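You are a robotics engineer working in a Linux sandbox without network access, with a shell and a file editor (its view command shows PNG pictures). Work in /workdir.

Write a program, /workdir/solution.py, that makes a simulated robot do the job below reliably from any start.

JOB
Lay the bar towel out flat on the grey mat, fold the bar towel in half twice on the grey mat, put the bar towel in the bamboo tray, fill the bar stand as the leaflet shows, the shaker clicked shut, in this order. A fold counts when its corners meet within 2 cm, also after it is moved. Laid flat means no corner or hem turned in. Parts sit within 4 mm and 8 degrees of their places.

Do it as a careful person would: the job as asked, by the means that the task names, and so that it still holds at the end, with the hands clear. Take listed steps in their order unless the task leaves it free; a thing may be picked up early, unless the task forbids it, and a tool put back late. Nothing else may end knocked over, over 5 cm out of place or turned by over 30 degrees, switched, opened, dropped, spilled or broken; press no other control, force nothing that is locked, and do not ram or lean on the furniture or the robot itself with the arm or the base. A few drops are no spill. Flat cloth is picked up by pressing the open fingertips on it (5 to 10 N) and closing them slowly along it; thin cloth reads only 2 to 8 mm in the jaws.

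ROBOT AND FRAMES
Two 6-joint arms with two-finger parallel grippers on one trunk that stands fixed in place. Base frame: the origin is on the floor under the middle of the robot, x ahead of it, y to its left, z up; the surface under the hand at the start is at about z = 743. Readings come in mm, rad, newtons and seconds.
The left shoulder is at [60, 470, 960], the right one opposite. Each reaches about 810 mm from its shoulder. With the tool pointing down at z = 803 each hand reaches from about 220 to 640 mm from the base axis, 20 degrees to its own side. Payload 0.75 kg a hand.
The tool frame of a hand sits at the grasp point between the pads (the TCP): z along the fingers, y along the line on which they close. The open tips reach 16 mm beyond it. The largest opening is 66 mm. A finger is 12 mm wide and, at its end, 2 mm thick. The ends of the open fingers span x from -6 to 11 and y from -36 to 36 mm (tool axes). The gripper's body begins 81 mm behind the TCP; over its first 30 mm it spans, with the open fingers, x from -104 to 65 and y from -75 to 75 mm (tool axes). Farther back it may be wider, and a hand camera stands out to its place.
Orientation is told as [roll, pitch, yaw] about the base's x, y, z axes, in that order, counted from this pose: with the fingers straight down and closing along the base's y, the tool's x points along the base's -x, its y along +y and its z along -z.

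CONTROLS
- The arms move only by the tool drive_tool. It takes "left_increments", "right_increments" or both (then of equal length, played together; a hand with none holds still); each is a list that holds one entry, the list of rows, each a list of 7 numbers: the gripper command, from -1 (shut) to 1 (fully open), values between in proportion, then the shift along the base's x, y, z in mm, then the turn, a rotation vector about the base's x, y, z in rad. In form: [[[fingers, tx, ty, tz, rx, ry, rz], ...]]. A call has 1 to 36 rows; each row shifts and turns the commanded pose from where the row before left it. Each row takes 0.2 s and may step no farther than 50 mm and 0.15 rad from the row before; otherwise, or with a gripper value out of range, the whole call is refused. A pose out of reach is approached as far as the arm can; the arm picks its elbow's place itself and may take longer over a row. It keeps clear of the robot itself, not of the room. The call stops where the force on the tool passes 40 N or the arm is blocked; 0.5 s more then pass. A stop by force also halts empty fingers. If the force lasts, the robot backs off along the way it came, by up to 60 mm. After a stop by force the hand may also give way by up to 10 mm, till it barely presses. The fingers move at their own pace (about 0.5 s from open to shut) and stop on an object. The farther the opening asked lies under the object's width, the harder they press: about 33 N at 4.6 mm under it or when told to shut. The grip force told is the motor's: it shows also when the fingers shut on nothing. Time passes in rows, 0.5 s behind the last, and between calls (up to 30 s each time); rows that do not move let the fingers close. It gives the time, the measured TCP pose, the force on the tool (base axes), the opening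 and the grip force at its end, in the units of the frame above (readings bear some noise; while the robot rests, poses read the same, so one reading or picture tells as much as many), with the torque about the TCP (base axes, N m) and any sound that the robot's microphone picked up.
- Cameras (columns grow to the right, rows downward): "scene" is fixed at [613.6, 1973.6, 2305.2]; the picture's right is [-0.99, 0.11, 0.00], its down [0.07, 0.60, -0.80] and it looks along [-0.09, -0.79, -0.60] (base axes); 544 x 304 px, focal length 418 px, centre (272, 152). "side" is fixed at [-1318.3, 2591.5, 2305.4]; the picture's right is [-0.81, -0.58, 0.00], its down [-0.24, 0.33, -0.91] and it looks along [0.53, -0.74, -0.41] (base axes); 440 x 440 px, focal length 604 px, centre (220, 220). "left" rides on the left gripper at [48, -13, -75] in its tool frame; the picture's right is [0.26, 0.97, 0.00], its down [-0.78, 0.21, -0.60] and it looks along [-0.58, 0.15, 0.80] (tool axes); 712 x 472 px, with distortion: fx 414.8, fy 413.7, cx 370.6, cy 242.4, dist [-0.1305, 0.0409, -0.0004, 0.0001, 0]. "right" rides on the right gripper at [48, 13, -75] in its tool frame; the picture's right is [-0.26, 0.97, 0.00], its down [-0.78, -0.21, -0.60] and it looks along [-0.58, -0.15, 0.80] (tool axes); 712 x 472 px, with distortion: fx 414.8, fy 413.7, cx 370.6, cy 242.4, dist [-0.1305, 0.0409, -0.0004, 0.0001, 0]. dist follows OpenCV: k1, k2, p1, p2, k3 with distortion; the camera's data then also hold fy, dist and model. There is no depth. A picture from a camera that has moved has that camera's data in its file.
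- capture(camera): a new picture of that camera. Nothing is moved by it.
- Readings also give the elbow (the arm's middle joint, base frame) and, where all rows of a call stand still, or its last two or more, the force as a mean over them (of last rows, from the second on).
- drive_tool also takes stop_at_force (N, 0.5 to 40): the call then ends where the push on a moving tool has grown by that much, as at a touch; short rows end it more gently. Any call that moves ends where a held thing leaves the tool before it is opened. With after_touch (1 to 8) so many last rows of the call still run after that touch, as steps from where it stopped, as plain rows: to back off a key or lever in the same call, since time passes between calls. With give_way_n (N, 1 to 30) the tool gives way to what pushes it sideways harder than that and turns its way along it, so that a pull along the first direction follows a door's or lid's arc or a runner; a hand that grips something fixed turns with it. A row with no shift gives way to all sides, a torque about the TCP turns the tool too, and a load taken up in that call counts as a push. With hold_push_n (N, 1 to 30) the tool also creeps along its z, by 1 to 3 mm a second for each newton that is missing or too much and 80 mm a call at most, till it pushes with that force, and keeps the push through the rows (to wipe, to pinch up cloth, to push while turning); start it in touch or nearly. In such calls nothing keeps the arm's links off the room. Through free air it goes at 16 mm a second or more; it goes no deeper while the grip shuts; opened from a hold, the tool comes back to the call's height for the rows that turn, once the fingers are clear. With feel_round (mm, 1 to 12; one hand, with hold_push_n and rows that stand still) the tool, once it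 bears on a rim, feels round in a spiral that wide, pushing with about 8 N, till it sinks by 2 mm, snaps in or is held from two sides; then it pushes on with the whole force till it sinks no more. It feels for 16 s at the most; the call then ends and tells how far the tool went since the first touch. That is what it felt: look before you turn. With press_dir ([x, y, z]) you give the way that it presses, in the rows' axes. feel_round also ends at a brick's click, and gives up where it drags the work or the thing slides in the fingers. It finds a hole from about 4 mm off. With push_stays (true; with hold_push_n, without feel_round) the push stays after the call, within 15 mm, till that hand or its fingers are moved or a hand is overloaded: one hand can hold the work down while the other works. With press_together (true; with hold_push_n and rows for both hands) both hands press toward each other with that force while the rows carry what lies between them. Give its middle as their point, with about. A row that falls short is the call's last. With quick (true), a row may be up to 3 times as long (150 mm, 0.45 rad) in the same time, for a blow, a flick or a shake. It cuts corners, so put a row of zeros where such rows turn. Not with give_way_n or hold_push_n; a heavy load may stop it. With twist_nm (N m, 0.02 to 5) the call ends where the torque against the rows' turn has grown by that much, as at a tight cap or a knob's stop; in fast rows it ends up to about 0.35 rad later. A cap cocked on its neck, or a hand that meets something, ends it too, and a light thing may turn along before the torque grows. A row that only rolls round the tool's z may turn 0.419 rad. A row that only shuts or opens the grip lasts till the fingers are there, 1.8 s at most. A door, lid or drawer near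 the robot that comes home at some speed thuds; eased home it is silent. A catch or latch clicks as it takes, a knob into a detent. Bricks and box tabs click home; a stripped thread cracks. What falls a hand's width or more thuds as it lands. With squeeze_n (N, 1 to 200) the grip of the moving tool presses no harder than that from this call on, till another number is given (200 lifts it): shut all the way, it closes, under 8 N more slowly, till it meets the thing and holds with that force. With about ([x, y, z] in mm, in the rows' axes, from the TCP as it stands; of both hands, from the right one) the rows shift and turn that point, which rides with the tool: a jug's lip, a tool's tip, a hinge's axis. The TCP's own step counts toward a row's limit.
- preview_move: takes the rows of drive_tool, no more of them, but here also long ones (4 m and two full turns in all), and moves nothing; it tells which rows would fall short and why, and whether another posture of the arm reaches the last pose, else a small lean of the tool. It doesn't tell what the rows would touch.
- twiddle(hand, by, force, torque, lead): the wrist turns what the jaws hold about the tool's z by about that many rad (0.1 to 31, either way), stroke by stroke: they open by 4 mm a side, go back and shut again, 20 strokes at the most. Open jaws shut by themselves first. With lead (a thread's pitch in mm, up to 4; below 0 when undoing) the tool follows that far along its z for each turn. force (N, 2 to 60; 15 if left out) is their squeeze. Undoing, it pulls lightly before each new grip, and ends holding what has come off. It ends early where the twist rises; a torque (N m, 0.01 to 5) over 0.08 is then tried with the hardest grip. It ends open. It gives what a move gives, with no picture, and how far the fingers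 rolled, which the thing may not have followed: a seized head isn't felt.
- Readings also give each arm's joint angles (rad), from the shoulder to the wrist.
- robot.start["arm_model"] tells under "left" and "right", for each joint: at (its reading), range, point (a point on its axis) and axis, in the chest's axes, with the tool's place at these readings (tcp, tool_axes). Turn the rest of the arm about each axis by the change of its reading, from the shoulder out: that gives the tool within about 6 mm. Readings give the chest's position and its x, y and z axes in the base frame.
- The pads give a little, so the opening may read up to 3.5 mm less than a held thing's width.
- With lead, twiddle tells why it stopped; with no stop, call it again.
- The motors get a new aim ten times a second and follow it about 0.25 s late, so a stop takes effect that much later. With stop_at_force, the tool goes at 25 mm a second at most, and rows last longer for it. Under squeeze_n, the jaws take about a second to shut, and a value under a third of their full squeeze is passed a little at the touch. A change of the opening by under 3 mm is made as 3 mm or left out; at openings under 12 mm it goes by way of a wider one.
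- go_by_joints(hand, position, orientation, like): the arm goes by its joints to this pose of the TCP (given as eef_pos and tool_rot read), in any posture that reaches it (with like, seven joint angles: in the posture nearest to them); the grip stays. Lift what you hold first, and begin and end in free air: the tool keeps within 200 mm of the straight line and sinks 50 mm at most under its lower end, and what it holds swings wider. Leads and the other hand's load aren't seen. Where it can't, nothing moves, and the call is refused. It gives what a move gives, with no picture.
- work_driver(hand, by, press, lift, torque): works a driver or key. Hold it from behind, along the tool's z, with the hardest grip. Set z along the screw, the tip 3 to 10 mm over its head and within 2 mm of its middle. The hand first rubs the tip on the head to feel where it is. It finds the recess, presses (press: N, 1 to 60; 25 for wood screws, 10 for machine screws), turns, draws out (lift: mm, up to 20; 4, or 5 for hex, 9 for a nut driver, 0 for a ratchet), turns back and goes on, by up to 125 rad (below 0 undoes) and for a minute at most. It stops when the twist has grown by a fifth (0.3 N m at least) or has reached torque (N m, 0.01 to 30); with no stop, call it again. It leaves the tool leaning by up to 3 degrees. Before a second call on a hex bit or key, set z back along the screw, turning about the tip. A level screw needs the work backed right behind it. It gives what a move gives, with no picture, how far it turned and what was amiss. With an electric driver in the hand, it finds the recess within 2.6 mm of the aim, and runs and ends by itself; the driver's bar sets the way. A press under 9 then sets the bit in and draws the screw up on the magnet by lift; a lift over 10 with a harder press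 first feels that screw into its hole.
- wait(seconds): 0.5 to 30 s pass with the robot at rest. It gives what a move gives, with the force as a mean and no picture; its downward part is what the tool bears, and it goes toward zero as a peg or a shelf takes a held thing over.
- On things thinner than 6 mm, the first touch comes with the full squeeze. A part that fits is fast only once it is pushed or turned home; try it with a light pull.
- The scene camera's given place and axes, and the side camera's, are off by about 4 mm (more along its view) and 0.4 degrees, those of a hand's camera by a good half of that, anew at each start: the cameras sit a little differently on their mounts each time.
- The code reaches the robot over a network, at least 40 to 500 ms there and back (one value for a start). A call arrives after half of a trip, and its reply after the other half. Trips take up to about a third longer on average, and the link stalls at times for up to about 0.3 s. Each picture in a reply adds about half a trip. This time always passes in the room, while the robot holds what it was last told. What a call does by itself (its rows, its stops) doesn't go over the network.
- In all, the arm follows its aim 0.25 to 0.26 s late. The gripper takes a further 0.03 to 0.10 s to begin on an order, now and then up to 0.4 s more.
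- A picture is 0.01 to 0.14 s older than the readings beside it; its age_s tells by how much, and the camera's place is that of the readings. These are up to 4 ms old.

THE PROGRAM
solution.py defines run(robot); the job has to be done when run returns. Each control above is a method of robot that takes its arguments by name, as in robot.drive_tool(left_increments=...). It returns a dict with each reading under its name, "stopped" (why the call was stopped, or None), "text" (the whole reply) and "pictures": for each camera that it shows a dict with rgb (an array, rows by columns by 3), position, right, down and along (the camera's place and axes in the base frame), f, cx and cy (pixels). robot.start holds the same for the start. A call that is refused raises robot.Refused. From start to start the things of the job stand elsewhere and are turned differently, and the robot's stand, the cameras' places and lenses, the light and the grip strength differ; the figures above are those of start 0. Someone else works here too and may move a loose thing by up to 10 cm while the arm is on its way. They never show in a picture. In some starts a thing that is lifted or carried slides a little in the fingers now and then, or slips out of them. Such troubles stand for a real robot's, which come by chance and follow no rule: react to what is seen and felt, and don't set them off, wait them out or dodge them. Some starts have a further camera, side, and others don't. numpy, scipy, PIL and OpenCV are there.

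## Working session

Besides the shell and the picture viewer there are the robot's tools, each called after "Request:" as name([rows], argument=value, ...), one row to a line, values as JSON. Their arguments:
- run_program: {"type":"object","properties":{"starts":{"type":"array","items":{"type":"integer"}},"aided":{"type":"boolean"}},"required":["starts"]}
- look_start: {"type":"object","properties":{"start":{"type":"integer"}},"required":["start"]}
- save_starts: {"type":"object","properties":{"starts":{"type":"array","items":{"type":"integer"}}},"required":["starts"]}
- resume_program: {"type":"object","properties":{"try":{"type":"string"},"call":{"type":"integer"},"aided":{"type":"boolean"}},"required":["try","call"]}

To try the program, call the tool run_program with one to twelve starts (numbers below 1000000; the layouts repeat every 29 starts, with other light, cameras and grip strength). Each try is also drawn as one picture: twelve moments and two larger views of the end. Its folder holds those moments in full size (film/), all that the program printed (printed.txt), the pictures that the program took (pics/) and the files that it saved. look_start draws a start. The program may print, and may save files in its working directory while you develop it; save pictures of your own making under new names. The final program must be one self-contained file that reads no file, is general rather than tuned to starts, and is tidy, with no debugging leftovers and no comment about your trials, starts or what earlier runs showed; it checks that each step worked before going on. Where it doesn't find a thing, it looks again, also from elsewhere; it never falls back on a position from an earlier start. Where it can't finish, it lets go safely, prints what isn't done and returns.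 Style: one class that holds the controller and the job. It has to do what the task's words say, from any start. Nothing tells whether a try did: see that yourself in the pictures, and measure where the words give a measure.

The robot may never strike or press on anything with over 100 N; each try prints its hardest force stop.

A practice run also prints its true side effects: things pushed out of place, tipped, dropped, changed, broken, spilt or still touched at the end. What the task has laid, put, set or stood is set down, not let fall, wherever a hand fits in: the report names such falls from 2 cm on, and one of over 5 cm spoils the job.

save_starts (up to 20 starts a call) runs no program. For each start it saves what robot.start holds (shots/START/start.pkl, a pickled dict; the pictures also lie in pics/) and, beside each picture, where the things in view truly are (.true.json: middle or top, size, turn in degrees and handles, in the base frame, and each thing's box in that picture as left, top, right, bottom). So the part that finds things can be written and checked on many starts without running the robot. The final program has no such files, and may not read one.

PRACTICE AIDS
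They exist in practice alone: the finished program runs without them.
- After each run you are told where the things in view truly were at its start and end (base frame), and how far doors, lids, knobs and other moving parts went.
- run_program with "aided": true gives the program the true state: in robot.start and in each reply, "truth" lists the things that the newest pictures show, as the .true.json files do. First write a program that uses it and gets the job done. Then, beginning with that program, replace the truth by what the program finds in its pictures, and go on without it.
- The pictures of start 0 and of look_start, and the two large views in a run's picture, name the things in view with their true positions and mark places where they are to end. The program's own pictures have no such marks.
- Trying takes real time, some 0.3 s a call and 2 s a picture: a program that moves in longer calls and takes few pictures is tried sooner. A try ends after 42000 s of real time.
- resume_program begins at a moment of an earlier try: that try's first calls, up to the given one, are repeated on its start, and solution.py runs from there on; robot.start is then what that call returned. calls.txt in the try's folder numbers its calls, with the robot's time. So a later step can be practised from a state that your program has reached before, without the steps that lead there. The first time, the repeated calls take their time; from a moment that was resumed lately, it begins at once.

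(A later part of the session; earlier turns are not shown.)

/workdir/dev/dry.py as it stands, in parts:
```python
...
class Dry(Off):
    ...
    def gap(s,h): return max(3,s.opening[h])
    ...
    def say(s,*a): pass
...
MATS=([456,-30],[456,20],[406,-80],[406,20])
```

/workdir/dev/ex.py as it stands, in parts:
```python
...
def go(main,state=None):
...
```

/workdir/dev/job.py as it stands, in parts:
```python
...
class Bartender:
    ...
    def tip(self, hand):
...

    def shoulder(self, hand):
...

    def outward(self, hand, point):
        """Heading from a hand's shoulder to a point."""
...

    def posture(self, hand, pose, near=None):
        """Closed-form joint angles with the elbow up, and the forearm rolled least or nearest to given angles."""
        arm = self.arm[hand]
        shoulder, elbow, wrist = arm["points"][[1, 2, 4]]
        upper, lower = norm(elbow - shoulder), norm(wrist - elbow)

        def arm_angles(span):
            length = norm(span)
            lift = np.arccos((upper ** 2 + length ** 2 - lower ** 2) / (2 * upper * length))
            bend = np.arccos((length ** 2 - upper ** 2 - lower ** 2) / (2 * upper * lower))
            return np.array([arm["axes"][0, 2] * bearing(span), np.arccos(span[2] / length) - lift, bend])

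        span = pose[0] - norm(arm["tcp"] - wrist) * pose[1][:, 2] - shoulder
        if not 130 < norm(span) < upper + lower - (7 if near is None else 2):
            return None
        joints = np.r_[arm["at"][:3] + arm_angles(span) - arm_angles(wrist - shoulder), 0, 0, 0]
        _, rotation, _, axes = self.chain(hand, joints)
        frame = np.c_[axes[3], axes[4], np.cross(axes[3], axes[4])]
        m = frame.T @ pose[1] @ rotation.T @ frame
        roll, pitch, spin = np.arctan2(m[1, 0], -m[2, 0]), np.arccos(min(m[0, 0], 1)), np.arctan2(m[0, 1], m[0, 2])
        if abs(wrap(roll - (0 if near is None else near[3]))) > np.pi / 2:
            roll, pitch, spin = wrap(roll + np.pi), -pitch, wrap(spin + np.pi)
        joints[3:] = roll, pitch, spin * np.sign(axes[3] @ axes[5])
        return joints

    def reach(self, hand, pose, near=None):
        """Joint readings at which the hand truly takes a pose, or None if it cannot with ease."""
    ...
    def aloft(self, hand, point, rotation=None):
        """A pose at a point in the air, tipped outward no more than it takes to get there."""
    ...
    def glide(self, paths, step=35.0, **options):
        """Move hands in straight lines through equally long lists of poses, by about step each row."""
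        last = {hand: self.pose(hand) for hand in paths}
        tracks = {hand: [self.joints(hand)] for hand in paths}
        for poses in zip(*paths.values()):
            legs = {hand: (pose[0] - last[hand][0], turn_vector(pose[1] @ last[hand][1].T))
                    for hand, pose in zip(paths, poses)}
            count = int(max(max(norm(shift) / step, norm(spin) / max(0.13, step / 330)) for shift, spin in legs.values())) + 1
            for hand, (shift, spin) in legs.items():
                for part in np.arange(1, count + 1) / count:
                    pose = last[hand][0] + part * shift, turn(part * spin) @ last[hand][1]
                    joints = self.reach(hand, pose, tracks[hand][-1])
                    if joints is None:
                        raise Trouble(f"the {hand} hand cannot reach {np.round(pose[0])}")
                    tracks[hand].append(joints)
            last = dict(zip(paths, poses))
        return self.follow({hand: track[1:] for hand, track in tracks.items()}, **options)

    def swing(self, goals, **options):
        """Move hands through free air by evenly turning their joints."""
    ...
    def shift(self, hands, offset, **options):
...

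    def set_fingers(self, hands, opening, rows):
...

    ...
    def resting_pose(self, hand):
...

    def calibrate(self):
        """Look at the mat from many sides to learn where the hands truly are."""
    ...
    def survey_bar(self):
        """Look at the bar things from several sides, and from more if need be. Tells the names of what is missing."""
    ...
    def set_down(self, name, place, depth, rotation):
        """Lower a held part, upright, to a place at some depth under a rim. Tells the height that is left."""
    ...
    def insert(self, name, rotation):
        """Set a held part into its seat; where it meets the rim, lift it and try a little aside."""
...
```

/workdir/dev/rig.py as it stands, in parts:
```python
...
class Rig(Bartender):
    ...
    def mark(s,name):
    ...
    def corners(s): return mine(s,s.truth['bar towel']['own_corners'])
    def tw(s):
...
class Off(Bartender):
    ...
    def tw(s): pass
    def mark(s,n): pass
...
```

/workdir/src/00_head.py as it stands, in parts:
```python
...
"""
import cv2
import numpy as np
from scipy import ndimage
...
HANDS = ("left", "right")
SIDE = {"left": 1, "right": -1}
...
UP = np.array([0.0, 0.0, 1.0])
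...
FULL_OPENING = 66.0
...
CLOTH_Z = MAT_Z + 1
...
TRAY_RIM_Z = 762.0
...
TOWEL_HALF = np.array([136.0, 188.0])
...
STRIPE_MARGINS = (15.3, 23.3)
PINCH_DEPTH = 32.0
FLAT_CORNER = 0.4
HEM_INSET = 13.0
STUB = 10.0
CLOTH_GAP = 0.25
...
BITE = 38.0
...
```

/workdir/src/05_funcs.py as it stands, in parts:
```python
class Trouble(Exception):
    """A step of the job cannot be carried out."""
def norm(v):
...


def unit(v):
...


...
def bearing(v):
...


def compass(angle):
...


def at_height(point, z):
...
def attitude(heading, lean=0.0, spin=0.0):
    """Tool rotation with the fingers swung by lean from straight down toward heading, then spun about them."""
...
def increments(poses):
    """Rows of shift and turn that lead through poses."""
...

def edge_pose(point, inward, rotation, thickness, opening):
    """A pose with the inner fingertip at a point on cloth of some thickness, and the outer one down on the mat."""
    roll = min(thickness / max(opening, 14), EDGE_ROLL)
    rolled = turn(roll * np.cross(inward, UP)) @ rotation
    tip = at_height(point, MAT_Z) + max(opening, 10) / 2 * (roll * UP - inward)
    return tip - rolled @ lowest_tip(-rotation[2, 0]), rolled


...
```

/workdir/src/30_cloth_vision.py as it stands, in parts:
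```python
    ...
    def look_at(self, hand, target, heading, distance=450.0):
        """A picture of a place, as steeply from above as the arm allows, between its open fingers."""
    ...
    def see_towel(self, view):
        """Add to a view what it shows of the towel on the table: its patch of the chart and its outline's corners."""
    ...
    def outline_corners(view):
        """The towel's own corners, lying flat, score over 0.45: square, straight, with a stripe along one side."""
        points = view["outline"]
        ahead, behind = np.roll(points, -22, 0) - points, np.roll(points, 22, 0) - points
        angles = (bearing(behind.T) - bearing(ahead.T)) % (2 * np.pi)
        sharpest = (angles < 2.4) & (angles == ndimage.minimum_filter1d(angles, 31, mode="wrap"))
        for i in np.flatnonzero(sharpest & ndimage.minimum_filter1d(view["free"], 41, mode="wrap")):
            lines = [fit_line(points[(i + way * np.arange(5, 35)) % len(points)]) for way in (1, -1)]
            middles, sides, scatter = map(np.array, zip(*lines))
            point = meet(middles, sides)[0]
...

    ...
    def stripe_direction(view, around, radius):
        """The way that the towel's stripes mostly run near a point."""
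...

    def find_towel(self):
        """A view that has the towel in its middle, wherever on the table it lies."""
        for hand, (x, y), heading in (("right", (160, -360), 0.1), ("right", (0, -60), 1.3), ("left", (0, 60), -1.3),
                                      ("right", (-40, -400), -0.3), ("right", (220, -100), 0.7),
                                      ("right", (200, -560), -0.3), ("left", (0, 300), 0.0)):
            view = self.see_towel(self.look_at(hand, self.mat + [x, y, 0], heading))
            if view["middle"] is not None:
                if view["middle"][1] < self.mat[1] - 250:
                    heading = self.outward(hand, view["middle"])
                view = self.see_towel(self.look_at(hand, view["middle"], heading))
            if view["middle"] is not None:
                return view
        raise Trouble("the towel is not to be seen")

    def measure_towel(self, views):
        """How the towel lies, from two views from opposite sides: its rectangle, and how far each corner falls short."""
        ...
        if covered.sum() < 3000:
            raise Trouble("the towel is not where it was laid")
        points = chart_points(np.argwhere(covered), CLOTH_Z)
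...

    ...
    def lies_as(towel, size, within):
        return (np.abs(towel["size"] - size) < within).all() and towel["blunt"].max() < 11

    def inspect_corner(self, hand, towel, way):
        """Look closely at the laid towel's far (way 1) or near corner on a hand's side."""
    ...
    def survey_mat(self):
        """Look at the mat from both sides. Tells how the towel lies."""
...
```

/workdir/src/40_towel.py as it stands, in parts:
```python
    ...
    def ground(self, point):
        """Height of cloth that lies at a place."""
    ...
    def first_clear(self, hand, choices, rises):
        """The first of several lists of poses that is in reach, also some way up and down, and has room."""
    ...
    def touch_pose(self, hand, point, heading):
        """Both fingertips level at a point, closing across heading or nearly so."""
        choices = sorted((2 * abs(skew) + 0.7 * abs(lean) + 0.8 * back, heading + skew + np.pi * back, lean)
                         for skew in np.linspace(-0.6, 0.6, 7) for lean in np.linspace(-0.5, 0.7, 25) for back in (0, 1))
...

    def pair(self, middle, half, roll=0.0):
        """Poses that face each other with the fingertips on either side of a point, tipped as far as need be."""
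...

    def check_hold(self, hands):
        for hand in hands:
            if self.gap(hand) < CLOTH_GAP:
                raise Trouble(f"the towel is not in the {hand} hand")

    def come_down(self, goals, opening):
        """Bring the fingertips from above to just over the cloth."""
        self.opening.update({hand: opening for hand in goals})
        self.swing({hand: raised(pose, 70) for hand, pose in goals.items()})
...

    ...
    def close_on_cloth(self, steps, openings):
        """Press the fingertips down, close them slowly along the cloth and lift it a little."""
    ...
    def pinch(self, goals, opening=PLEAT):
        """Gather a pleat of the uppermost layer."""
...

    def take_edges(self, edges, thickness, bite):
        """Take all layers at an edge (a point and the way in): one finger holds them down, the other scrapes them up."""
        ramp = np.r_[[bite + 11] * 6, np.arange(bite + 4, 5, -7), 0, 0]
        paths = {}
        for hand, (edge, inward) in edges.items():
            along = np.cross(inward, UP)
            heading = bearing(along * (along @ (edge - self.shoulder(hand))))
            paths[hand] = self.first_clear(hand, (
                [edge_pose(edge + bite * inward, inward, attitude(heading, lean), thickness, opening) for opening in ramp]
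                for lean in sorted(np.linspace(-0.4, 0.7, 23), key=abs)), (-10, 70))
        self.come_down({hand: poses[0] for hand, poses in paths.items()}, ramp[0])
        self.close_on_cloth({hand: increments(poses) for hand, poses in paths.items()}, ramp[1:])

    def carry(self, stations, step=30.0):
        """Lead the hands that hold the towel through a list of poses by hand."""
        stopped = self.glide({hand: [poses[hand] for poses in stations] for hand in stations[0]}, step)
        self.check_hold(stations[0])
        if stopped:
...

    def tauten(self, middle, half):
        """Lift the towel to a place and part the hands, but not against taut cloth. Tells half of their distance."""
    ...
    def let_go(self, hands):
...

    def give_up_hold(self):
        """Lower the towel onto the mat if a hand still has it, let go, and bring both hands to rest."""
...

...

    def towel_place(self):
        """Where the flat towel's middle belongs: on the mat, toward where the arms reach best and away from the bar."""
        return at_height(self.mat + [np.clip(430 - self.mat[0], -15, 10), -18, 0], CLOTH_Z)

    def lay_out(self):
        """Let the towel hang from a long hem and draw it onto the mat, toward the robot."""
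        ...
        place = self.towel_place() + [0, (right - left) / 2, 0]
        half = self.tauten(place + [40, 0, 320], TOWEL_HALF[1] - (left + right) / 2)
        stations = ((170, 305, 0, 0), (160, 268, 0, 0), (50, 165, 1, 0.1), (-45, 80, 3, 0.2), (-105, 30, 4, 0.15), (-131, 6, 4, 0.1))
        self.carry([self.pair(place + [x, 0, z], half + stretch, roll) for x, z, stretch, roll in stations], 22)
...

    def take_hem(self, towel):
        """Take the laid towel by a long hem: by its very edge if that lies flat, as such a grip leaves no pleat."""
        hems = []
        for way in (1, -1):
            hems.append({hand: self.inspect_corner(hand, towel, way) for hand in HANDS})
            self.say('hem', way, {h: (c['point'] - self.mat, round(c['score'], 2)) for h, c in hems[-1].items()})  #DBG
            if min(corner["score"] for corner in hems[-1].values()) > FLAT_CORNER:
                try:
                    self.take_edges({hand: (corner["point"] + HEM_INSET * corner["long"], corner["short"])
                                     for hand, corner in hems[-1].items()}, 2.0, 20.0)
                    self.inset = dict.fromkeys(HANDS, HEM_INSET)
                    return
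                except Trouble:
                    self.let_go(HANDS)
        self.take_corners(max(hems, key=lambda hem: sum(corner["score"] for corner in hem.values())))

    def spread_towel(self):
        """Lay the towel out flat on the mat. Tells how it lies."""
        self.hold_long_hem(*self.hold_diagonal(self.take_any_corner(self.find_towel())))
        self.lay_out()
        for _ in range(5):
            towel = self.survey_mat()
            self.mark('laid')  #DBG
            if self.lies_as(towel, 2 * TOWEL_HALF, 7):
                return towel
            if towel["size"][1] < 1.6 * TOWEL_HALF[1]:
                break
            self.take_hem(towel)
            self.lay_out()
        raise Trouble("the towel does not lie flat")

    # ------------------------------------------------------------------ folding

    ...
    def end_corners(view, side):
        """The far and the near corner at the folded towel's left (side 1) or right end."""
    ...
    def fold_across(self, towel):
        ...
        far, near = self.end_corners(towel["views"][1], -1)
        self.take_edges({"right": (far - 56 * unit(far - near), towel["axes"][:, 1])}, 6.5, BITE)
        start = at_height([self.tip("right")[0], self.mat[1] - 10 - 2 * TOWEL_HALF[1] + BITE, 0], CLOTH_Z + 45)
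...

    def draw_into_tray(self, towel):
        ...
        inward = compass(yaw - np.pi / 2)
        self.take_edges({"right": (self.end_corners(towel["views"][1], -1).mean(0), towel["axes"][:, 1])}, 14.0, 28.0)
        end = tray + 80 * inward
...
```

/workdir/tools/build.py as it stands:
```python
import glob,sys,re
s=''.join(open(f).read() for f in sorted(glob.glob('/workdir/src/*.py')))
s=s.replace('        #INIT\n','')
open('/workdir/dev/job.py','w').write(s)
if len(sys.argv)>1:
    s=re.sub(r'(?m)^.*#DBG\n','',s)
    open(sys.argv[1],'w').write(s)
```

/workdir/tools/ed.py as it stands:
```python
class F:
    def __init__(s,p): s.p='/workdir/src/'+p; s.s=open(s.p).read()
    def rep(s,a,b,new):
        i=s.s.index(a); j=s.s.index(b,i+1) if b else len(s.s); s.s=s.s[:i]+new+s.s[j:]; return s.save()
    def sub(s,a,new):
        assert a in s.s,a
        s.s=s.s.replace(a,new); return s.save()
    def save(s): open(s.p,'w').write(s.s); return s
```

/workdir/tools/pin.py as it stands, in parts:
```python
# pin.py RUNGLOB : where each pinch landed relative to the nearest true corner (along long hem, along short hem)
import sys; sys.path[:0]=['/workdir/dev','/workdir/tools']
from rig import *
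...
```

```bash
cd /workdir && cp -r src src_046 && python3 - <<'E'
import sys; sys.path.insert(0,'/workdir/tools')
from ed import F
F('00_head.py').sub('FLAT_CORNER = 0.4','FLAT_CORNER = 0.55').sub('HEM_INSET = 13.0\nSTUB = 10.0','HEM_INSET = 16.0\nHEM_BITE = 26.0')
f=F('30_cloth_vision.py')
f.sub('score over 0.45: square','score high: square')
f.rep('    def find_towel','    def measure_towel','''    def find_towel(self):
        """A view that has the towel in its middle, wherever on the table it lies."""
        for x, y, heading in ((-30, -120, 1.3), (160, -360, 0.1), (0, 100, 1.3), (-40, -400, -0.3), (220, -100, 0.7),
                              (200, -560, -0.3)):
            view = self.see_towel(self.look_at("right", self.mat + [x, y, 0], heading))
            if view["middle"] is not None:
                beside = view["middle"][1] < self.mat[1] - 270
                heading = self.outward("right", view["middle"]) if beside else 1.3
                view = self.see_towel(self.look_at("right", view["middle"], heading))
            if view["middle"] is not None:
                return view
        raise Trouble("the towel is not to be seen")

''')
f.sub('''            raise Trouble("the towel is not where it was laid")''','''            return None''')
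f.sub('''        return (np.abs(towel["size"] - size) < within).all()''','''        return towel is not None and (np.abs(towel["size"] - size) < within).all()''')
f=F('40_towel.py')
f.rep('    def check_hold','    def come_down','''    def check_hold(self, hands):
        if self.now["stopped"]:
            self.set_fingers(hands, 0, 1)
        for hand in hands:
            if self.gap(hand) < CLOTH_GAP:
                raise Trouble(f"the towel is not in the {hand} hand")

''')
f.rep('    def give_up_hold','    def towel_place','''    def set_down(self):
        """Lower the towel onto the table if a hand still has it, let go, and bring both hands to rest."""
        holding = [hand for hand in HANDS if self.opening[hand] == 0 and self.gap(hand) >= CLOTH_GAP]
        for hand in sorted(HANDS, key=lambda hand: hand in holding):
            if hand in holding[-1:]:
                if self.tip(hand)[2] > CLOTH_Z + 130:
                    self.trail(hand)
                self.shift([hand], min(0, TRAY_RIM_Z + 20 - self.tip(hand)[2]) * UP)
            self.let_go([hand])
            self.swing({hand: self.resting_pose(hand)})

    # ------------------------------------------------------------------ spreading the towel

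    def corner_pose(self, hand, corner):
        point = corner["point"] + PINCH_DEPTH * corner["inward"]
        return self.touch_pose(hand, at_height(point, self.ground(point)), bearing(corner["inward"]))

    def take_corners(self, corners):
        """Take flat corners by the edge of their long hem, which leaves no pleat, and others across their tip."""
        self.say('corners', {h: (c['point'] - self.mat, round(c['score'], 2), c['margin']) for h, c in corners.items()})  #DBG
        edges = {hand: (corner["point"] + HEM_INSET * corner["long"], corner["short"])
                 for hand, corner in corners.items() if corner["score"] > FLAT_CORNER}
        for hand, corner in corners.items():
            self.inset[hand] = HEM_INSET if hand in edges else 1.4 * PINCH_DEPTH
            if hand not in edges:
                self.pinch({hand: self.corner_pose(hand, corner)}, FULL_OPENING)
        if edges:
            self.take_edges(edges, 2.0, HEM_BITE)

    def take_any_corner(self, view):
        """Pick the towel up with the right hand where its outline looks most like one of its corners."""
        def merit(corner):
            return corner["score"] + norm(corner["point"] - view["middle"]) / 400 + self.dice.uniform(0, 0.1)

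        self.swing({"left": self.resting_pose("left")})
        middle = {"point": view["middle"], "inward": -compass(self.outward("right", view["middle"]))}
        for corner in sorted(view["corners"], key=merit, reverse=True) + [middle]:
            try:
                pose = self.corner_pose("right", corner)
            except Trouble:
                continue
            self.say('any corner', corner['point'] - self.mat, corner.get('score'))  #DBG
            return self.pinch({"right": pose}, FULL_OPENING)
        raise Trouble("the towel is out of reach")

    def trail(self, hand, twist=0.0):
        """Let the towel hang from one hand, then draw it over the mat so that its far end lies stretched out."""
        x, first = self.towel_place()[0] - 35, -SIDE[hand] * 110
        last = self.mat[1] + (110 if hand == "left" else -340)
        position = self.pose(hand)[0]
        rotation = attitude(SIDE[hand] * (twist - np.pi / 2))
        self.swing({hand: self.aloft(hand, [min(position[0], 540), position[1], 1130], rotation)})
        for point, step in (([x, first, 1200], 45), ([x, first + 0.72 * (last - first), 880], 30), ([x, last, 845], 25)):
            self.glide({hand: [self.aloft(hand, place, rotation) for place in np.linspace(self.pose(hand)[0], point, 4)[1:]]}, step)

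    def hold_diagonal(self):
        """Trail the towel by a corner, and take the corner at its far end with the left hand.

        Tells whether the long hem of that corner runs away from the robot (1) or toward it (-1).
        """
        self.take_any_corner(self.find_towel())
        for twist in (0.1, -0.2, 0.4):
            self.swing({"left": self.resting_pose("left")})
            self.trail("right", twist)
            self.check_hold(["right"])
            held = self.tip("right")
            view = self.see_towel(self.look_at("left", at_height(held + [0, 310, 0], CLOTH_Z), -1.4))
            end = max(view["corners"], key=lambda c: c["point"][1] + 25 * c["score"], default={"point": held})
            self.say('end len', norm(end["point"] - held), 'score', end.get('score'), end['point'] - self.mat); self.tw()  #DBG
            if norm(end["point"] - held) < 1.55 * norm(TOWEL_HALF):
                raise Trouble("the towel was not taken by a corner")
            if end["score"] > FLAT_CORNER:
                slant = np.cross(end["long"], end["short"])[2]
                break
            slant = self.stripe_direction(view, end["point"], 120)[:2].prod()
        self.take_corners({"left": end})
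        return 1 if slant < 0 else -1

    def hold_long_hem(self, way):
        """Lay the towel down doubled along its diagonal; the right hand then changes over to the upper flap's corner."""
        place = self.towel_place() - [0, 22, 0]
        half = self.tauten(place + 310 * UP, 186)
        wipes = ((70, 240), (-50, 120), (-130, 110), (-140, 280), (-140, 230), (20, 70), (120, 16))
        self.carry([self.pair(place + [-way * x, 0, z], half) for x, z in wipes])
        self.let_go(["right"])
        held = at_height(self.tip("left"), CLOTH_Z)
        view = self.see_towel(self.look_at("right", held + [way * 150, -270, 0], 1.3, 400))

        def merit(corner):
            hem = held - corner["point"]
            return corner["score"] + unit(hem) @ corner["long"] / 2 - abs(norm(hem) - 2 * TOWEL_HALF[1] + 25) / 50

        self.say('flap', way, np.array([merit(c) for c in view["corners"]])); self.tw(); self.mark('W')  #DBG
        if max(map(merit, view["corners"]), default=-1) <= -1:
            raise Trouble("the corner of the towel's upper flap is hidden")
        self.take_corners({"right": max(view["corners"], key=merit)})

''')
f.sub('TOWEL_HALF[1] - (left + right) / 2)','TOWEL_HALF[1] - (left + right) / 2 - 2)')
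f.sub('(-45, 80, 3, 0.2), (-105, 30, 4, 0.15), (-131, 6, 4, 0.1)','(-45, 80, 3, 0.2), (-108, 30, 4, 0.15), (-136, 6, 4, 0.1)')
f.rep('    def take_hem','    # ------------------------------------------------------------------ folding','''    def take_hem(self, towel):
        """Take the laid towel by the long hem whose corners lie better."""
        hems = []
        for way in (-1, 1):
            hems.append({hand: self.inspect_corner(hand, towel, way) for hand in HANDS})
            self.say('hem', way, {h: (c['point'] - self.mat, round(c['score'], 2), c['margin']) for h, c in hems[-1].items()})  #DBG
        self.take_corners(max(hems, key=lambda hem: sum(min(corner["score"], 0.72) for corner in hem.values())))

    def spread_towel(self):
        """Lay the towel out flat on the mat, however it lies now. Tells how it lies then."""
        lays = 0
        for _ in range(SPREAD_TRIES):
            towel = self.survey_mat()
            if self.lies_as(towel, 2 * TOWEL_HALF, 7):
                return towel
            try:
                if towel and len(towel["points"]) > 2.4 * TOWEL_HALF.prod() and lays < 4:
                    lays += 1
                    self.take_hem(towel)
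                else:
                    lays = 0
                    self.hold_long_hem(self.hold_diagonal())
                self.lay_out()
                self.mark('laid')  #DBG
            except Trouble as trouble:
                self.say('Trouble:', trouble)  #DBG
                self.set_down()
        raise Trouble("the towel does not lie flat")

''')
F('00_head.py').sub('PINCH_DEPTH =','SPREAD_TRIES = 9\nPINCH_DEPTH =')
E
python3 tools/build.py; cat dev/dry.py; cat /tmp/d.py
```

```text
from rig import *
class Dry(Off):
    def __init__(s,f='/workdir/runs/018_start0',mat=None):
        super().__init__(f); s.inset={}
        if mat: s.mat=at_height(mat,743)
        s.q={h:s.reach(h,s.resting_pose(h)) for h in HANDS}; s.rows=0
    def joints(s,h): return s.q[h]
    def gap(s,h): return max(3,s.opening[h])
    def force(s,h): return np.zeros(3)
    def say(s,*a): pass
    def follow(s,tracks,**o):
        for h,t in tracks.items():
            d=np.abs(np.diff(np.r_[[s.q[h]],t],axis=0)).max()
            if d>0.45: print('jump',h,round(d,2),s.pose(h)[0])
            s.q[h]=t[-1]
        s.rows+=len(t)
    def drive(s,steps,openings=None,**o):
        for h,t in steps.items():
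            p,R=s.pose(h); q=s.reach(h,(p+t[:,:3].sum(0),R),s.q[h])
            if q is None: print('edge',h,p+t[:,:3].sum(0))
            else: s.q[h]=q
            if openings and h in openings: s.opening[h]=np.broadcast_to(openings[h],len(t))[-1]
MATS=([456,-30],[456,20],[406,-80],[406,20])
import sys; sys.path.insert(0,'/workdir/dev')
from dry import *
for m in MATS:
    b=Dry(mat=m); b.parts={'jigger':b.mat+[-197,212,-3],'bottle':b.mat+[110,250,-3]}; b.look=lambda h:0
    t=time.time(); P=b.towel_place()
    for h in HANDS:
        for tw in (0.1,-0.2,0.4): b.trail(h,tw)
    for way in (1,-1):
        place = b.towel_place() - [0, 22, 0]
        b.swing(b.pair(place+100*UP,186))
        half = b.tauten(place + 310 * UP, 186)
        wipes = ((70, 240), (-50, 120), (-130, 110), (-140, 280), (-140, 230), (20, 70), (120, 16))
        b.carry([b.pair(place + [-way * x, 0, z], half) for x, z in wipes])
    for x in (91,136):
        try:
            b.take_edges({h:(P+[x,SIDE[h]*175,0],np.array([-1.,0,0])) for h in HANDS},2,20); print(x,[b.pose(h)[1][:,2]*100 for h in HANDS])
        except Trouble as e: print(x,e)
    b.inset={'left':13,'right':13}
    b.lay_out(); print(m,time.time()-t)
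    b.fold_lengthwise({'middle':P,'axes':np.eye(3)})
    b.take_edges({'right':(P+[-40,-188,0],np.array([0.,1,0]))},6.5,38); print(b.pose('right')[1][:,2]*100)
    b.give_up_hold()
```

```bash
cd /workdir && python3 - <<'E'
import sys; sys.path.insert(0,'/workdir/tools')
from ed import F
f=F('40_towel.py')
f.rep('    def take_edges','    def carry','''    def edge_path(self, hand, edge, inward, thickness, bite):
        """Poses for a grip at an edge: while the fingers close, one holds the cloth down and the other scrapes it up."""
        along = np.cross(inward, UP)
        heading = bearing(along * (along @ (edge - self.shoulder(hand))))
        return self.first_clear(hand, (
            [edge_pose(edge + bite * inward, inward, attitude(heading + back, lean), thickness, opening)
             for opening in edge_openings(bite)]
            for back in (0, np.pi) for lean in sorted(np.linspace(-0.4, 0.7, 23), key=abs)), (-10, 70))

    def take_edges(self, paths, bite):
        openings = edge_openings(bite)
        self.come_down({hand: poses[0] for hand, poses in paths.items()}, openings[0])
        self.close_on_cloth({hand: increments(poses) for hand, poses in paths.items()}, openings[1:])

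''')
f.rep('        edges = {hand: (corner["point"] + HEM_INSET','    def take_any_corner','''        paths = {}
        for hand, corner in corners.items():
            if corner["score"] > FLAT_CORNER:
                with suppress(Trouble):
                    edge = corner["point"] + HEM_INSET * corner["long"]
                    paths[hand] = self.edge_path(hand, edge, corner["short"], 2.0, HEM_BITE)
        if paths:
            self.take_edges(paths, HEM_BITE)
        for hand, corner in corners.items():
            self.inset[hand] = HEM_INSET if hand in paths else 1.4 * PINCH_DEPTH
            if hand not in paths:
                self.pinch({hand: self.corner_pose(hand, corner)}, FULL_OPENING)

''')
f.sub('''self.take_edges({"right": (far - 56 * unit(far - near), towel["axes"][:, 1])}, 6.5, BITE)''','''self.take_edges({"right": self.edge_path("right", far - 56 * unit(far - near), towel["axes"][:, 1], 6.5, BITE)}, BITE)''')
f.sub('''self.take_edges({"right": (self.end_corners(towel["views"][1], -1).mean(0), towel["axes"][:, 1])}, 14.0, 28.0)''','''self.take_edges({"right": self.edge_path("right", self.end_corners(towel["views"][1], -1).mean(0), towel["axes"][:, 1], 14.0, 28.0)}, 28.0)''')
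f.sub('place = self.towel_place() - [0, 22, 0]','place = self.towel_place() - [0, 22 + max(self.mat[1] + 10, 0), 0]')
f.sub('(20, 70), (120, 16))','(20, 70), (120, 32))')
F('05_funcs.py').sub('def edge_pose(','''def edge_openings(bite):
    return np.r_[[bite + 11] * 6, np.arange(bite + 4, 5, -7), 0, 0]


def edge_pose(''')
F('00_head.py').sub('import cv2\n','from contextlib import suppress\n\nimport cv2\n')
E
python3 tools/build.py; sed -i 's/s.inset={}/s.inset={}; s.stand=None; s.parts={}; s.now=dict(s.now,stopped=None); s.dice=np.random.default_rng(0)/' dev/dry.py
cat > /tmp/d.py <<'E'
import sys; sys.path.insert(0,'/workdir/dev')
from dry import *
for m in MATS:
    b=Dry(mat=m); b.parts={'jigger':b.mat+[-197,212,-3],'bottle':b.mat+[110,250,-3]}; b.look=lambda h:0
    t=time.time(); P=b.towel_place()
    for h in HANDS:
        for tw in (0.1,-0.2,0.4): b.trail(h,tw)
        print(h,b.pose(h)[1][:,2]*100)
    for way in (1,-1):
        L=np.array([way*.6,-.8,0]); S=np.array([-way*.8,-.6,0])
        b.take_corners({'left':dict(point=P+[-35,40,0],long=L,short=S,score=1,margin=0,inward=unit(L+S))}); print('C',b.inset['left'],b.pose('left')[1][:,2]*100)
        place = b.towel_place() - [0, 22 + max(b.mat[1] + 10, 0), 0]
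        half = b.tauten(place + 310 * UP, 186)
        wipes = ((70, 240), (-50, 120), (-130, 110), (-140, 280), (-140, 230), (20, 70), (120, 32))
        b.carry([b.pair(place + [-way * x, 0, z], half) for x, z in wipes])
        b.take_corners({'right':dict(point=place+[way*100,-100,0],long=-L,short=S,score=1,margin=0,inward=unit(S-L))}); print('B',b.inset['right'],b.pose('right')[1][:,2]*100)
        b.lay_out()
    for x in (-136,91,136):
        b.take_corners({h:dict(point=P+[x,SIDE[h]*187,0],long=np.array([0.,-SIDE[h],0]),short=np.array([-np.sign(x),0.,0]),score=1,margin=0,inward=unit([-np.sign(x),-SIDE[h],0])) for h in HANDS}); print(x,b.inset,[b.pose(h)[1][:,2]*100 for h in HANDS])
        b.lay_out()
    b.opening=dict.fromkeys(HANDS,0); b.tauten(P+300*UP,170); b.set_down()
    print(m,time.time()-t)
E
python3 /tmp/d.py
```

```text
left [   0.   -0. -100.]
right [   0.    0. -100.]
C 16.0 [  4.7 -15.2 -98.7]
B 16.0 [ -4.3  -3.2 -99.9]
edge left [408.2 -36.1 764.6]
C 16.0 [ -7.7 -19.1 -97.9]
B 16.0 [  4.3  -3.2 -99.9]
-136 {'left': 16.0, 'right': 16.0} [array([  5.4,   5. , -99.7]), array([  5.4,   0. , -99.9])]
91 {'left': 16.0, 'right': 16.0} [array([ -5.3, -15. , -98.7]), array([ -5.4,   0. , -99.9])]
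136 {'left': 44.8, 'right': 16.0} [array([ 27.4,  11.1, -95.5]), array([ -5.4,   5. , -99.7])]Traceback (most recent call last):
  File "/tmp/d.py", line 21, in <module>
    b.opening=dict.fromkeys(HANDS,0); b.tauten(P+300*UP,170); b.set_down()
                                                              ~~~~~~~~~~^^
TypeError: Bartender.set_down() missing 4 required positional arguments: 'name', 'place', 'depth', and 'rotation'
```

```bash
cd /workdir && sed -i 's/set_down/leave_towel/' src/40_towel.py /tmp/d.py && python3 - <<'E'
import sys; sys.path.insert(0,'/workdir/tools')
from ed import F
f=F('40_towel.py')
f.sub('self.mat + [np.clip(430 - self.mat[0], -15, 10), -18, 0], CLOTH_Z)','np.clip([425, -25], self.mat[:2] - 18, self.mat[:2] + 14), CLOTH_Z)')
E
python3 tools/build.py; python3 /tmp/d.py | sed 's/array//g'
```

```text
left [   0.   -0. -100.]
right [   0.    0. -100.]
C 16.0 [ -1.3  -7.2 -99.7]
B 44.8 [   0.   -0. -100.]
C 16.0 [  4.3  -3.3 -99.9]
B 16.0 [  4.3  -3.2 -99.9]
-136 {'left': 16.0, 'right': 16.0} [([  5.1,  34.3, -93.8]), ([  5.4,   0. , -99.9])]
91 {'left': 16.0, 'right': 16.0} [([ -5.4,  -0. , -99.9]), ([ -5.4,   0. , -99.9])]Traceback (most recent call last):
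  File "/tmp/d.py", line 20, in <module>
    b.lay_out()
    ~~~~~~~~~^^
  File "/workdir/dev/job.py", line 1116, in lay_out
    half = self.tauten(place + [40, 0, 320], TOWEL_HALF[1] - (left + right) / 2 - 2)
  File "/workdir/dev/job.py", line 991, in tauten
    self.carry([self.pair(middle, min(self.span() / 2, half) - 12)])
    ~~~~~~~~~~^^^^^^^^^^^^^^^^^^^^^^^^^^^^^^^^^^^^^^^^^^^^^^^^^^^^^^
  File "/workdir/dev/job.py", line 984, in carry
    stopped = self.glide({hand: [poses[hand] for poses in stations] for hand in stations[0]}, step)
  File "/workdir/dev/job.py", line 537, in glide
    raise Trouble(f"the {hand} hand cannot reach {np.round(pose[0])}")
job.Trouble: the left hand cannot reach [501. 145. 874.]
```

```bash
cd /workdir && python3 - <<'E'
import sys; sys.path.insert(0,'/workdir/tools')
from ed import F
f=F('40_towel.py')
f.sub('place = self.towel_place() - [0, 22 + max(self.mat[1] + 10, 0), 0]','place = np.array([self.towel_place()[0], min(self.mat[1] - 40, -50), CLOTH_Z])')
F('10_arm.py').sub('''                    if joints is None:
                        raise Trouble(f"the {hand} hand cannot reach {np.round(pose[0])}")
                    tracks''','''                    if joints is None and part < 1:
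                        nearer = pose[0] + 12 * unit(self.shoulder(hand) - pose[0])
                        joints = self.reach(hand, (nearer, pose[1]), tracks[hand][-1])
                    if joints is None:
                        raise Trouble(f"the {hand} hand cannot reach {np.round(pose[0])}")
                    tracks''')
E
python3 tools/build.py; sed -i "s/b.mat+\[-197,212,-3\]/np.array([b.mat[0]-197,232,740])/" /tmp/d.py; python3 /tmp/d.py | sed 's/array//g' | grep -v "16.0, 'right': 16.0\|^[CB] 16\|^left\|^right"
cat > solution.py <<'E'
import sys; sys.path.insert(0,'/workdir/dev')
from ex import *
import job
def main(b):
    b.calibrate(); b.say(b.survey_bar()); b.mark('cal')
    job.SPREAD_TRIES=6
    t=b.spread_towel(); b.mark('flat')
run=go(main)
E
```

```text
B 44.8 [   0.   -0. -100.]Traceback (most recent call last):
  File "/tmp/d.py", line 20, in <module>
    b.lay_out()
    ~~~~~~~~~^^
  File "/workdir/dev/job.py", line 1119, in lay_out
    half = self.tauten(place + [40, 0, 320], TOWEL_HALF[1] - (left + right) / 2 - 2)
  File "/workdir/dev/job.py", line 994, in tauten
    self.carry([self.pair(middle, min(self.span() / 2, half) - 12)])
    ~~~~~~~~~~^^^^^^^^^^^^^^^^^^^^^^^^^^^^^^^^^^^^^^^^^^^^^^^^^^^^^^
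  File "/workdir/dev/job.py", line 987, in carry
    stopped = self.glide({hand: [poses[hand] for poses in stations] for hand in stations[0]}, step)
  File "/workdir/dev/job.py", line 540, in glide
    raise Trouble(f"the {hand} hand cannot reach {np.round(pose[0])}")
job.Trouble: the left hand cannot reach [501. 145. 874.]
```

```bash
cd /workdir && cat > /tmp/e.py <<'E'
try: exec(open('/tmp/d.py').read())
except Trouble as e:
    np.set_printoptions(precision=2)
    print(e,x,b.inset,b.q['left'],b.pose('left'),b.arm['left']['range'])
E
python3 /tmp/e.py | tail -11
```

```text
B 16.0 [  4.3  -3.2 -99.9]
-136 {'left': 16.0, 'right': 16.0} [array([  5.4,   5. , -99.7]), array([  5.4,   0. , -99.9])]
91 {'left': 16.0, 'right': 16.0} [array([ -5.4,  -0. , -99.9]), array([ -5.4,   0. , -99.9])]
the left hand cannot reach [501. 145. 874.] 91 {'left': 16.0, 'right': 16.0} [0.59 0.95 0.95 0.07 1.32 2.15] (array([510.26, 149.48, 793.27]), array([[ 0.  , -1.  , -0.05],
       [-1.  ,  0.  , -0.  ],
       [ 0.  ,  0.05, -1.  ]])) [[-3.05  3.05]
 [-1.82  1.22]
 [ 0.03  3.11]
 [-3.05  3.05]
 [-1.83  2.2 ]
 [-3.05  3.05]]
```

```bash
cd /workdir && python3 tools/lay.py | cut -c1-170
```

```text
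0 mat [456.0, -30.0] stand(597, 416) tin(389, 514) dome(447, 260) cap(418, 361) jigger(357, 265) bottle(382, 429) muddler(327, 443) 65.0 95.0
1 mat [456.0, -30.0] stand(540, 317) tin(551, 453) dome(380, 490) cap(298, 353) jigger(271, 284) bottle(371, 284) muddler(351, 413) -4.0 106.0
2 mat [456.0, 20.0] stand(585, 359) tin(473, 456) dome(332, 303) cap(343, 389) jigger(283, 460) bottle(424, 367) muddler(399, 477) -103.0 -136.0
3 mat [456.0, -30.0] stand(557, 428) tin(366, 462) dome(438, 319) cap(544, 309) jigger(291, 447) bottle(355, 279) muddler(297, 386) -5.0 -124.0
4 mat [406.0, 20.0] stand(532, 439) tin(321, 516) dome(423, 384) cap(534, 273) jigger(304, 293) bottle(261, 349) muddler(323, 364) -79.0 -117.0
5 mat [456.0, -30.0] stand(605, 335) tin(467, 451) dome(499, 337) cap(308, 390) jigger(337, 256) bottle(395, 447) muddler(410, 381) 99.0 121.0
6 mat [406.0, 20.0] stand(582, 407) tin(344, 326) dome(389, 539) cap(480, 283) jigger(258, 311) bottle(446, 416) muddler(310, 413) -80.0 11.0
7 mat [406.0, -30.0] stand(560, 375) tin(309, 459) dome(362, 344) cap(275, 307) jigger(305, 235) bottle(520, 221) muddler(285, 357) -62.0 57.0
8 mat [456.0, -30.0] stand(592, 238) tin(385, 305) dome(325, 478) cap(478, 338) jigger(288, 280) bottle(445, 404) muddler(355, 376) -8.0 -172.0
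9 mat [456.0, -30.0] stand(623, 327) tin(477, 483) dome(427, 388) cap(484, 257) jigger(407, 300) bottle(298, 330) muddler(306, 410) -71.0 -141.0
10 mat [456.0, -30.0] stand(593, 341) tin(478, 426) dome(440, 265) cap(333, 210) jigger(294, 503) bottle(360, 346) muddler(344, 284) -101.0 105.0
11 mat [456.0, -30.0] stand(594, 351) tin(416, 327) dome(419, 497) cap(416, 228) jigger(312, 456) bottle(401, 407) muddler(285, 332) -60.0 -33.0
12 mat [406.0, 20.0] stand(589, 363) tin(474, 308) dome(389, 466) cap(304, 512) jigger(275, 578) bottle(359, 334) muddler(289, 446) -87.0 52.0
13 mat [456.0, 20.0] stand(582, 377) tin(398, 517) dome(404, 315) cap(319, 321) jigger(259, 232) bottle(332, 388) muddler(344, 451) 119.0 -63.0
14 mat [456.0, -30.0] stand(602, 329) tin(352, 472) dome(453, 393) cap(294, 359) jigger(411, 286) bottle(337, 249) muddler(358, 394) 58.0 -60.0
15 mat [406.0, -80.0] stand(551, 321) tin(409, 382) dome(340, 218) jigger(336, 318) bottle(276, 428) muddler(407, 236) -87.0 -103.0
16 mat [456.0, -30.0] stand(570, 348) tin(422, 498) dome(305, 320) cap(438, 417) jigger(288, 229) bottle(410, 276) muddler(383, 361) -85.0 -48.0
17 mat [406.0, -30.0] stand(532, 350) tin(287, 490) dome(379, 497) cap(394, 255) jigger(262, 321) bottle(359, 367) muddler(225, 385) -72.0 -136.0
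18 mat [456.0, -30.0] stand(605, 379) tin(408, 406) dome(477, 312) cap(290, 464) jigger(378, 308) bottle(387, 232) muddler(298, 314) -107.0 80.0
19 mat [456.0, -30.0] stand(569, 314) tin(406, 412) dome(424, 258) cap(333, 317) jigger(331, 254) bottle(531, 510) muddler(314, 373) 117.0 -176.0
```

```bash
cd /workdir && python3 - <<'E'
import sys; sys.path.insert(0,'/workdir/tools')
from ed import F
f=F('40_towel.py')
f.sub('''        return at_height(np.clip([425, -25], self.mat[:2] - 18''','''        best = [414, min([-25] + [foot[1] - 280 for foot in self.parts.values()])]
        return at_height(np.clip(best, self.mat[:2] - 18''')
f.sub('attitude(heading + back, lean)','attitude(heading, lean)').sub('for back in (0, np.pi) for lean in sorted','for lean in sorted')
f.sub('0.8 * back','1.5 * back')
E
python3 tools/build.py; sed -i "s/place = b.towel_place() - .*/place = np.array([b.towel_place()[0], min(b.mat[1] - 40, -50), CLOTH_Z])/" /tmp/d.py; python3 /tmp/d.py | sed 's/array//g' | grep -v "16.0, 'right': 16.0\|^[CB] 16\|^left\|^right"
```

```text
edge left [405.4 -35.8 764.2]
136 {'left': 44.8, 'right': 16.0} [([ 22.9,   9.3, -96.9]), ([ -5.4,   0. , -99.9])]
edge left [ 438.   120.1 1120. ]
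[456, -30] 2.1934258937835693
[456, 20] 2.6192140579223633
C 44.8 [  5.5 -38.6 -92.1]
136 {'left': 44.8, 'right': 16.0} [([ 33.7,   6.3, -93.9]), ([ -5.4,   0. , -99.9])]
edge left [ 413.3   70.4 1120. ]
[406, -80] 2.5225789546966553
[406, 20] 2.3103582859039307
```

```bash
cd /workdir && python3 - <<'E'
import sys; sys.path.insert(0,'/workdir/tools')
from ed import F
f=F('40_towel.py')
f.sub('-SIDE[hand] * 110\n','-SIDE[hand] * 125\n').sub('last = self.mat[1] + (110 if hand == "left" else -340)','last = 110 if hand == "left" else -335')
E
python3 tools/build.py; python3 /tmp/d.py | tail -2
```

```text
136 {'left': 16.0, 'right': 16.0} [array([ -5.4,  -5. , -99.7]), array([ -5.4,   5. , -99.7])]
[406, 20] 1.9935061931610107
```

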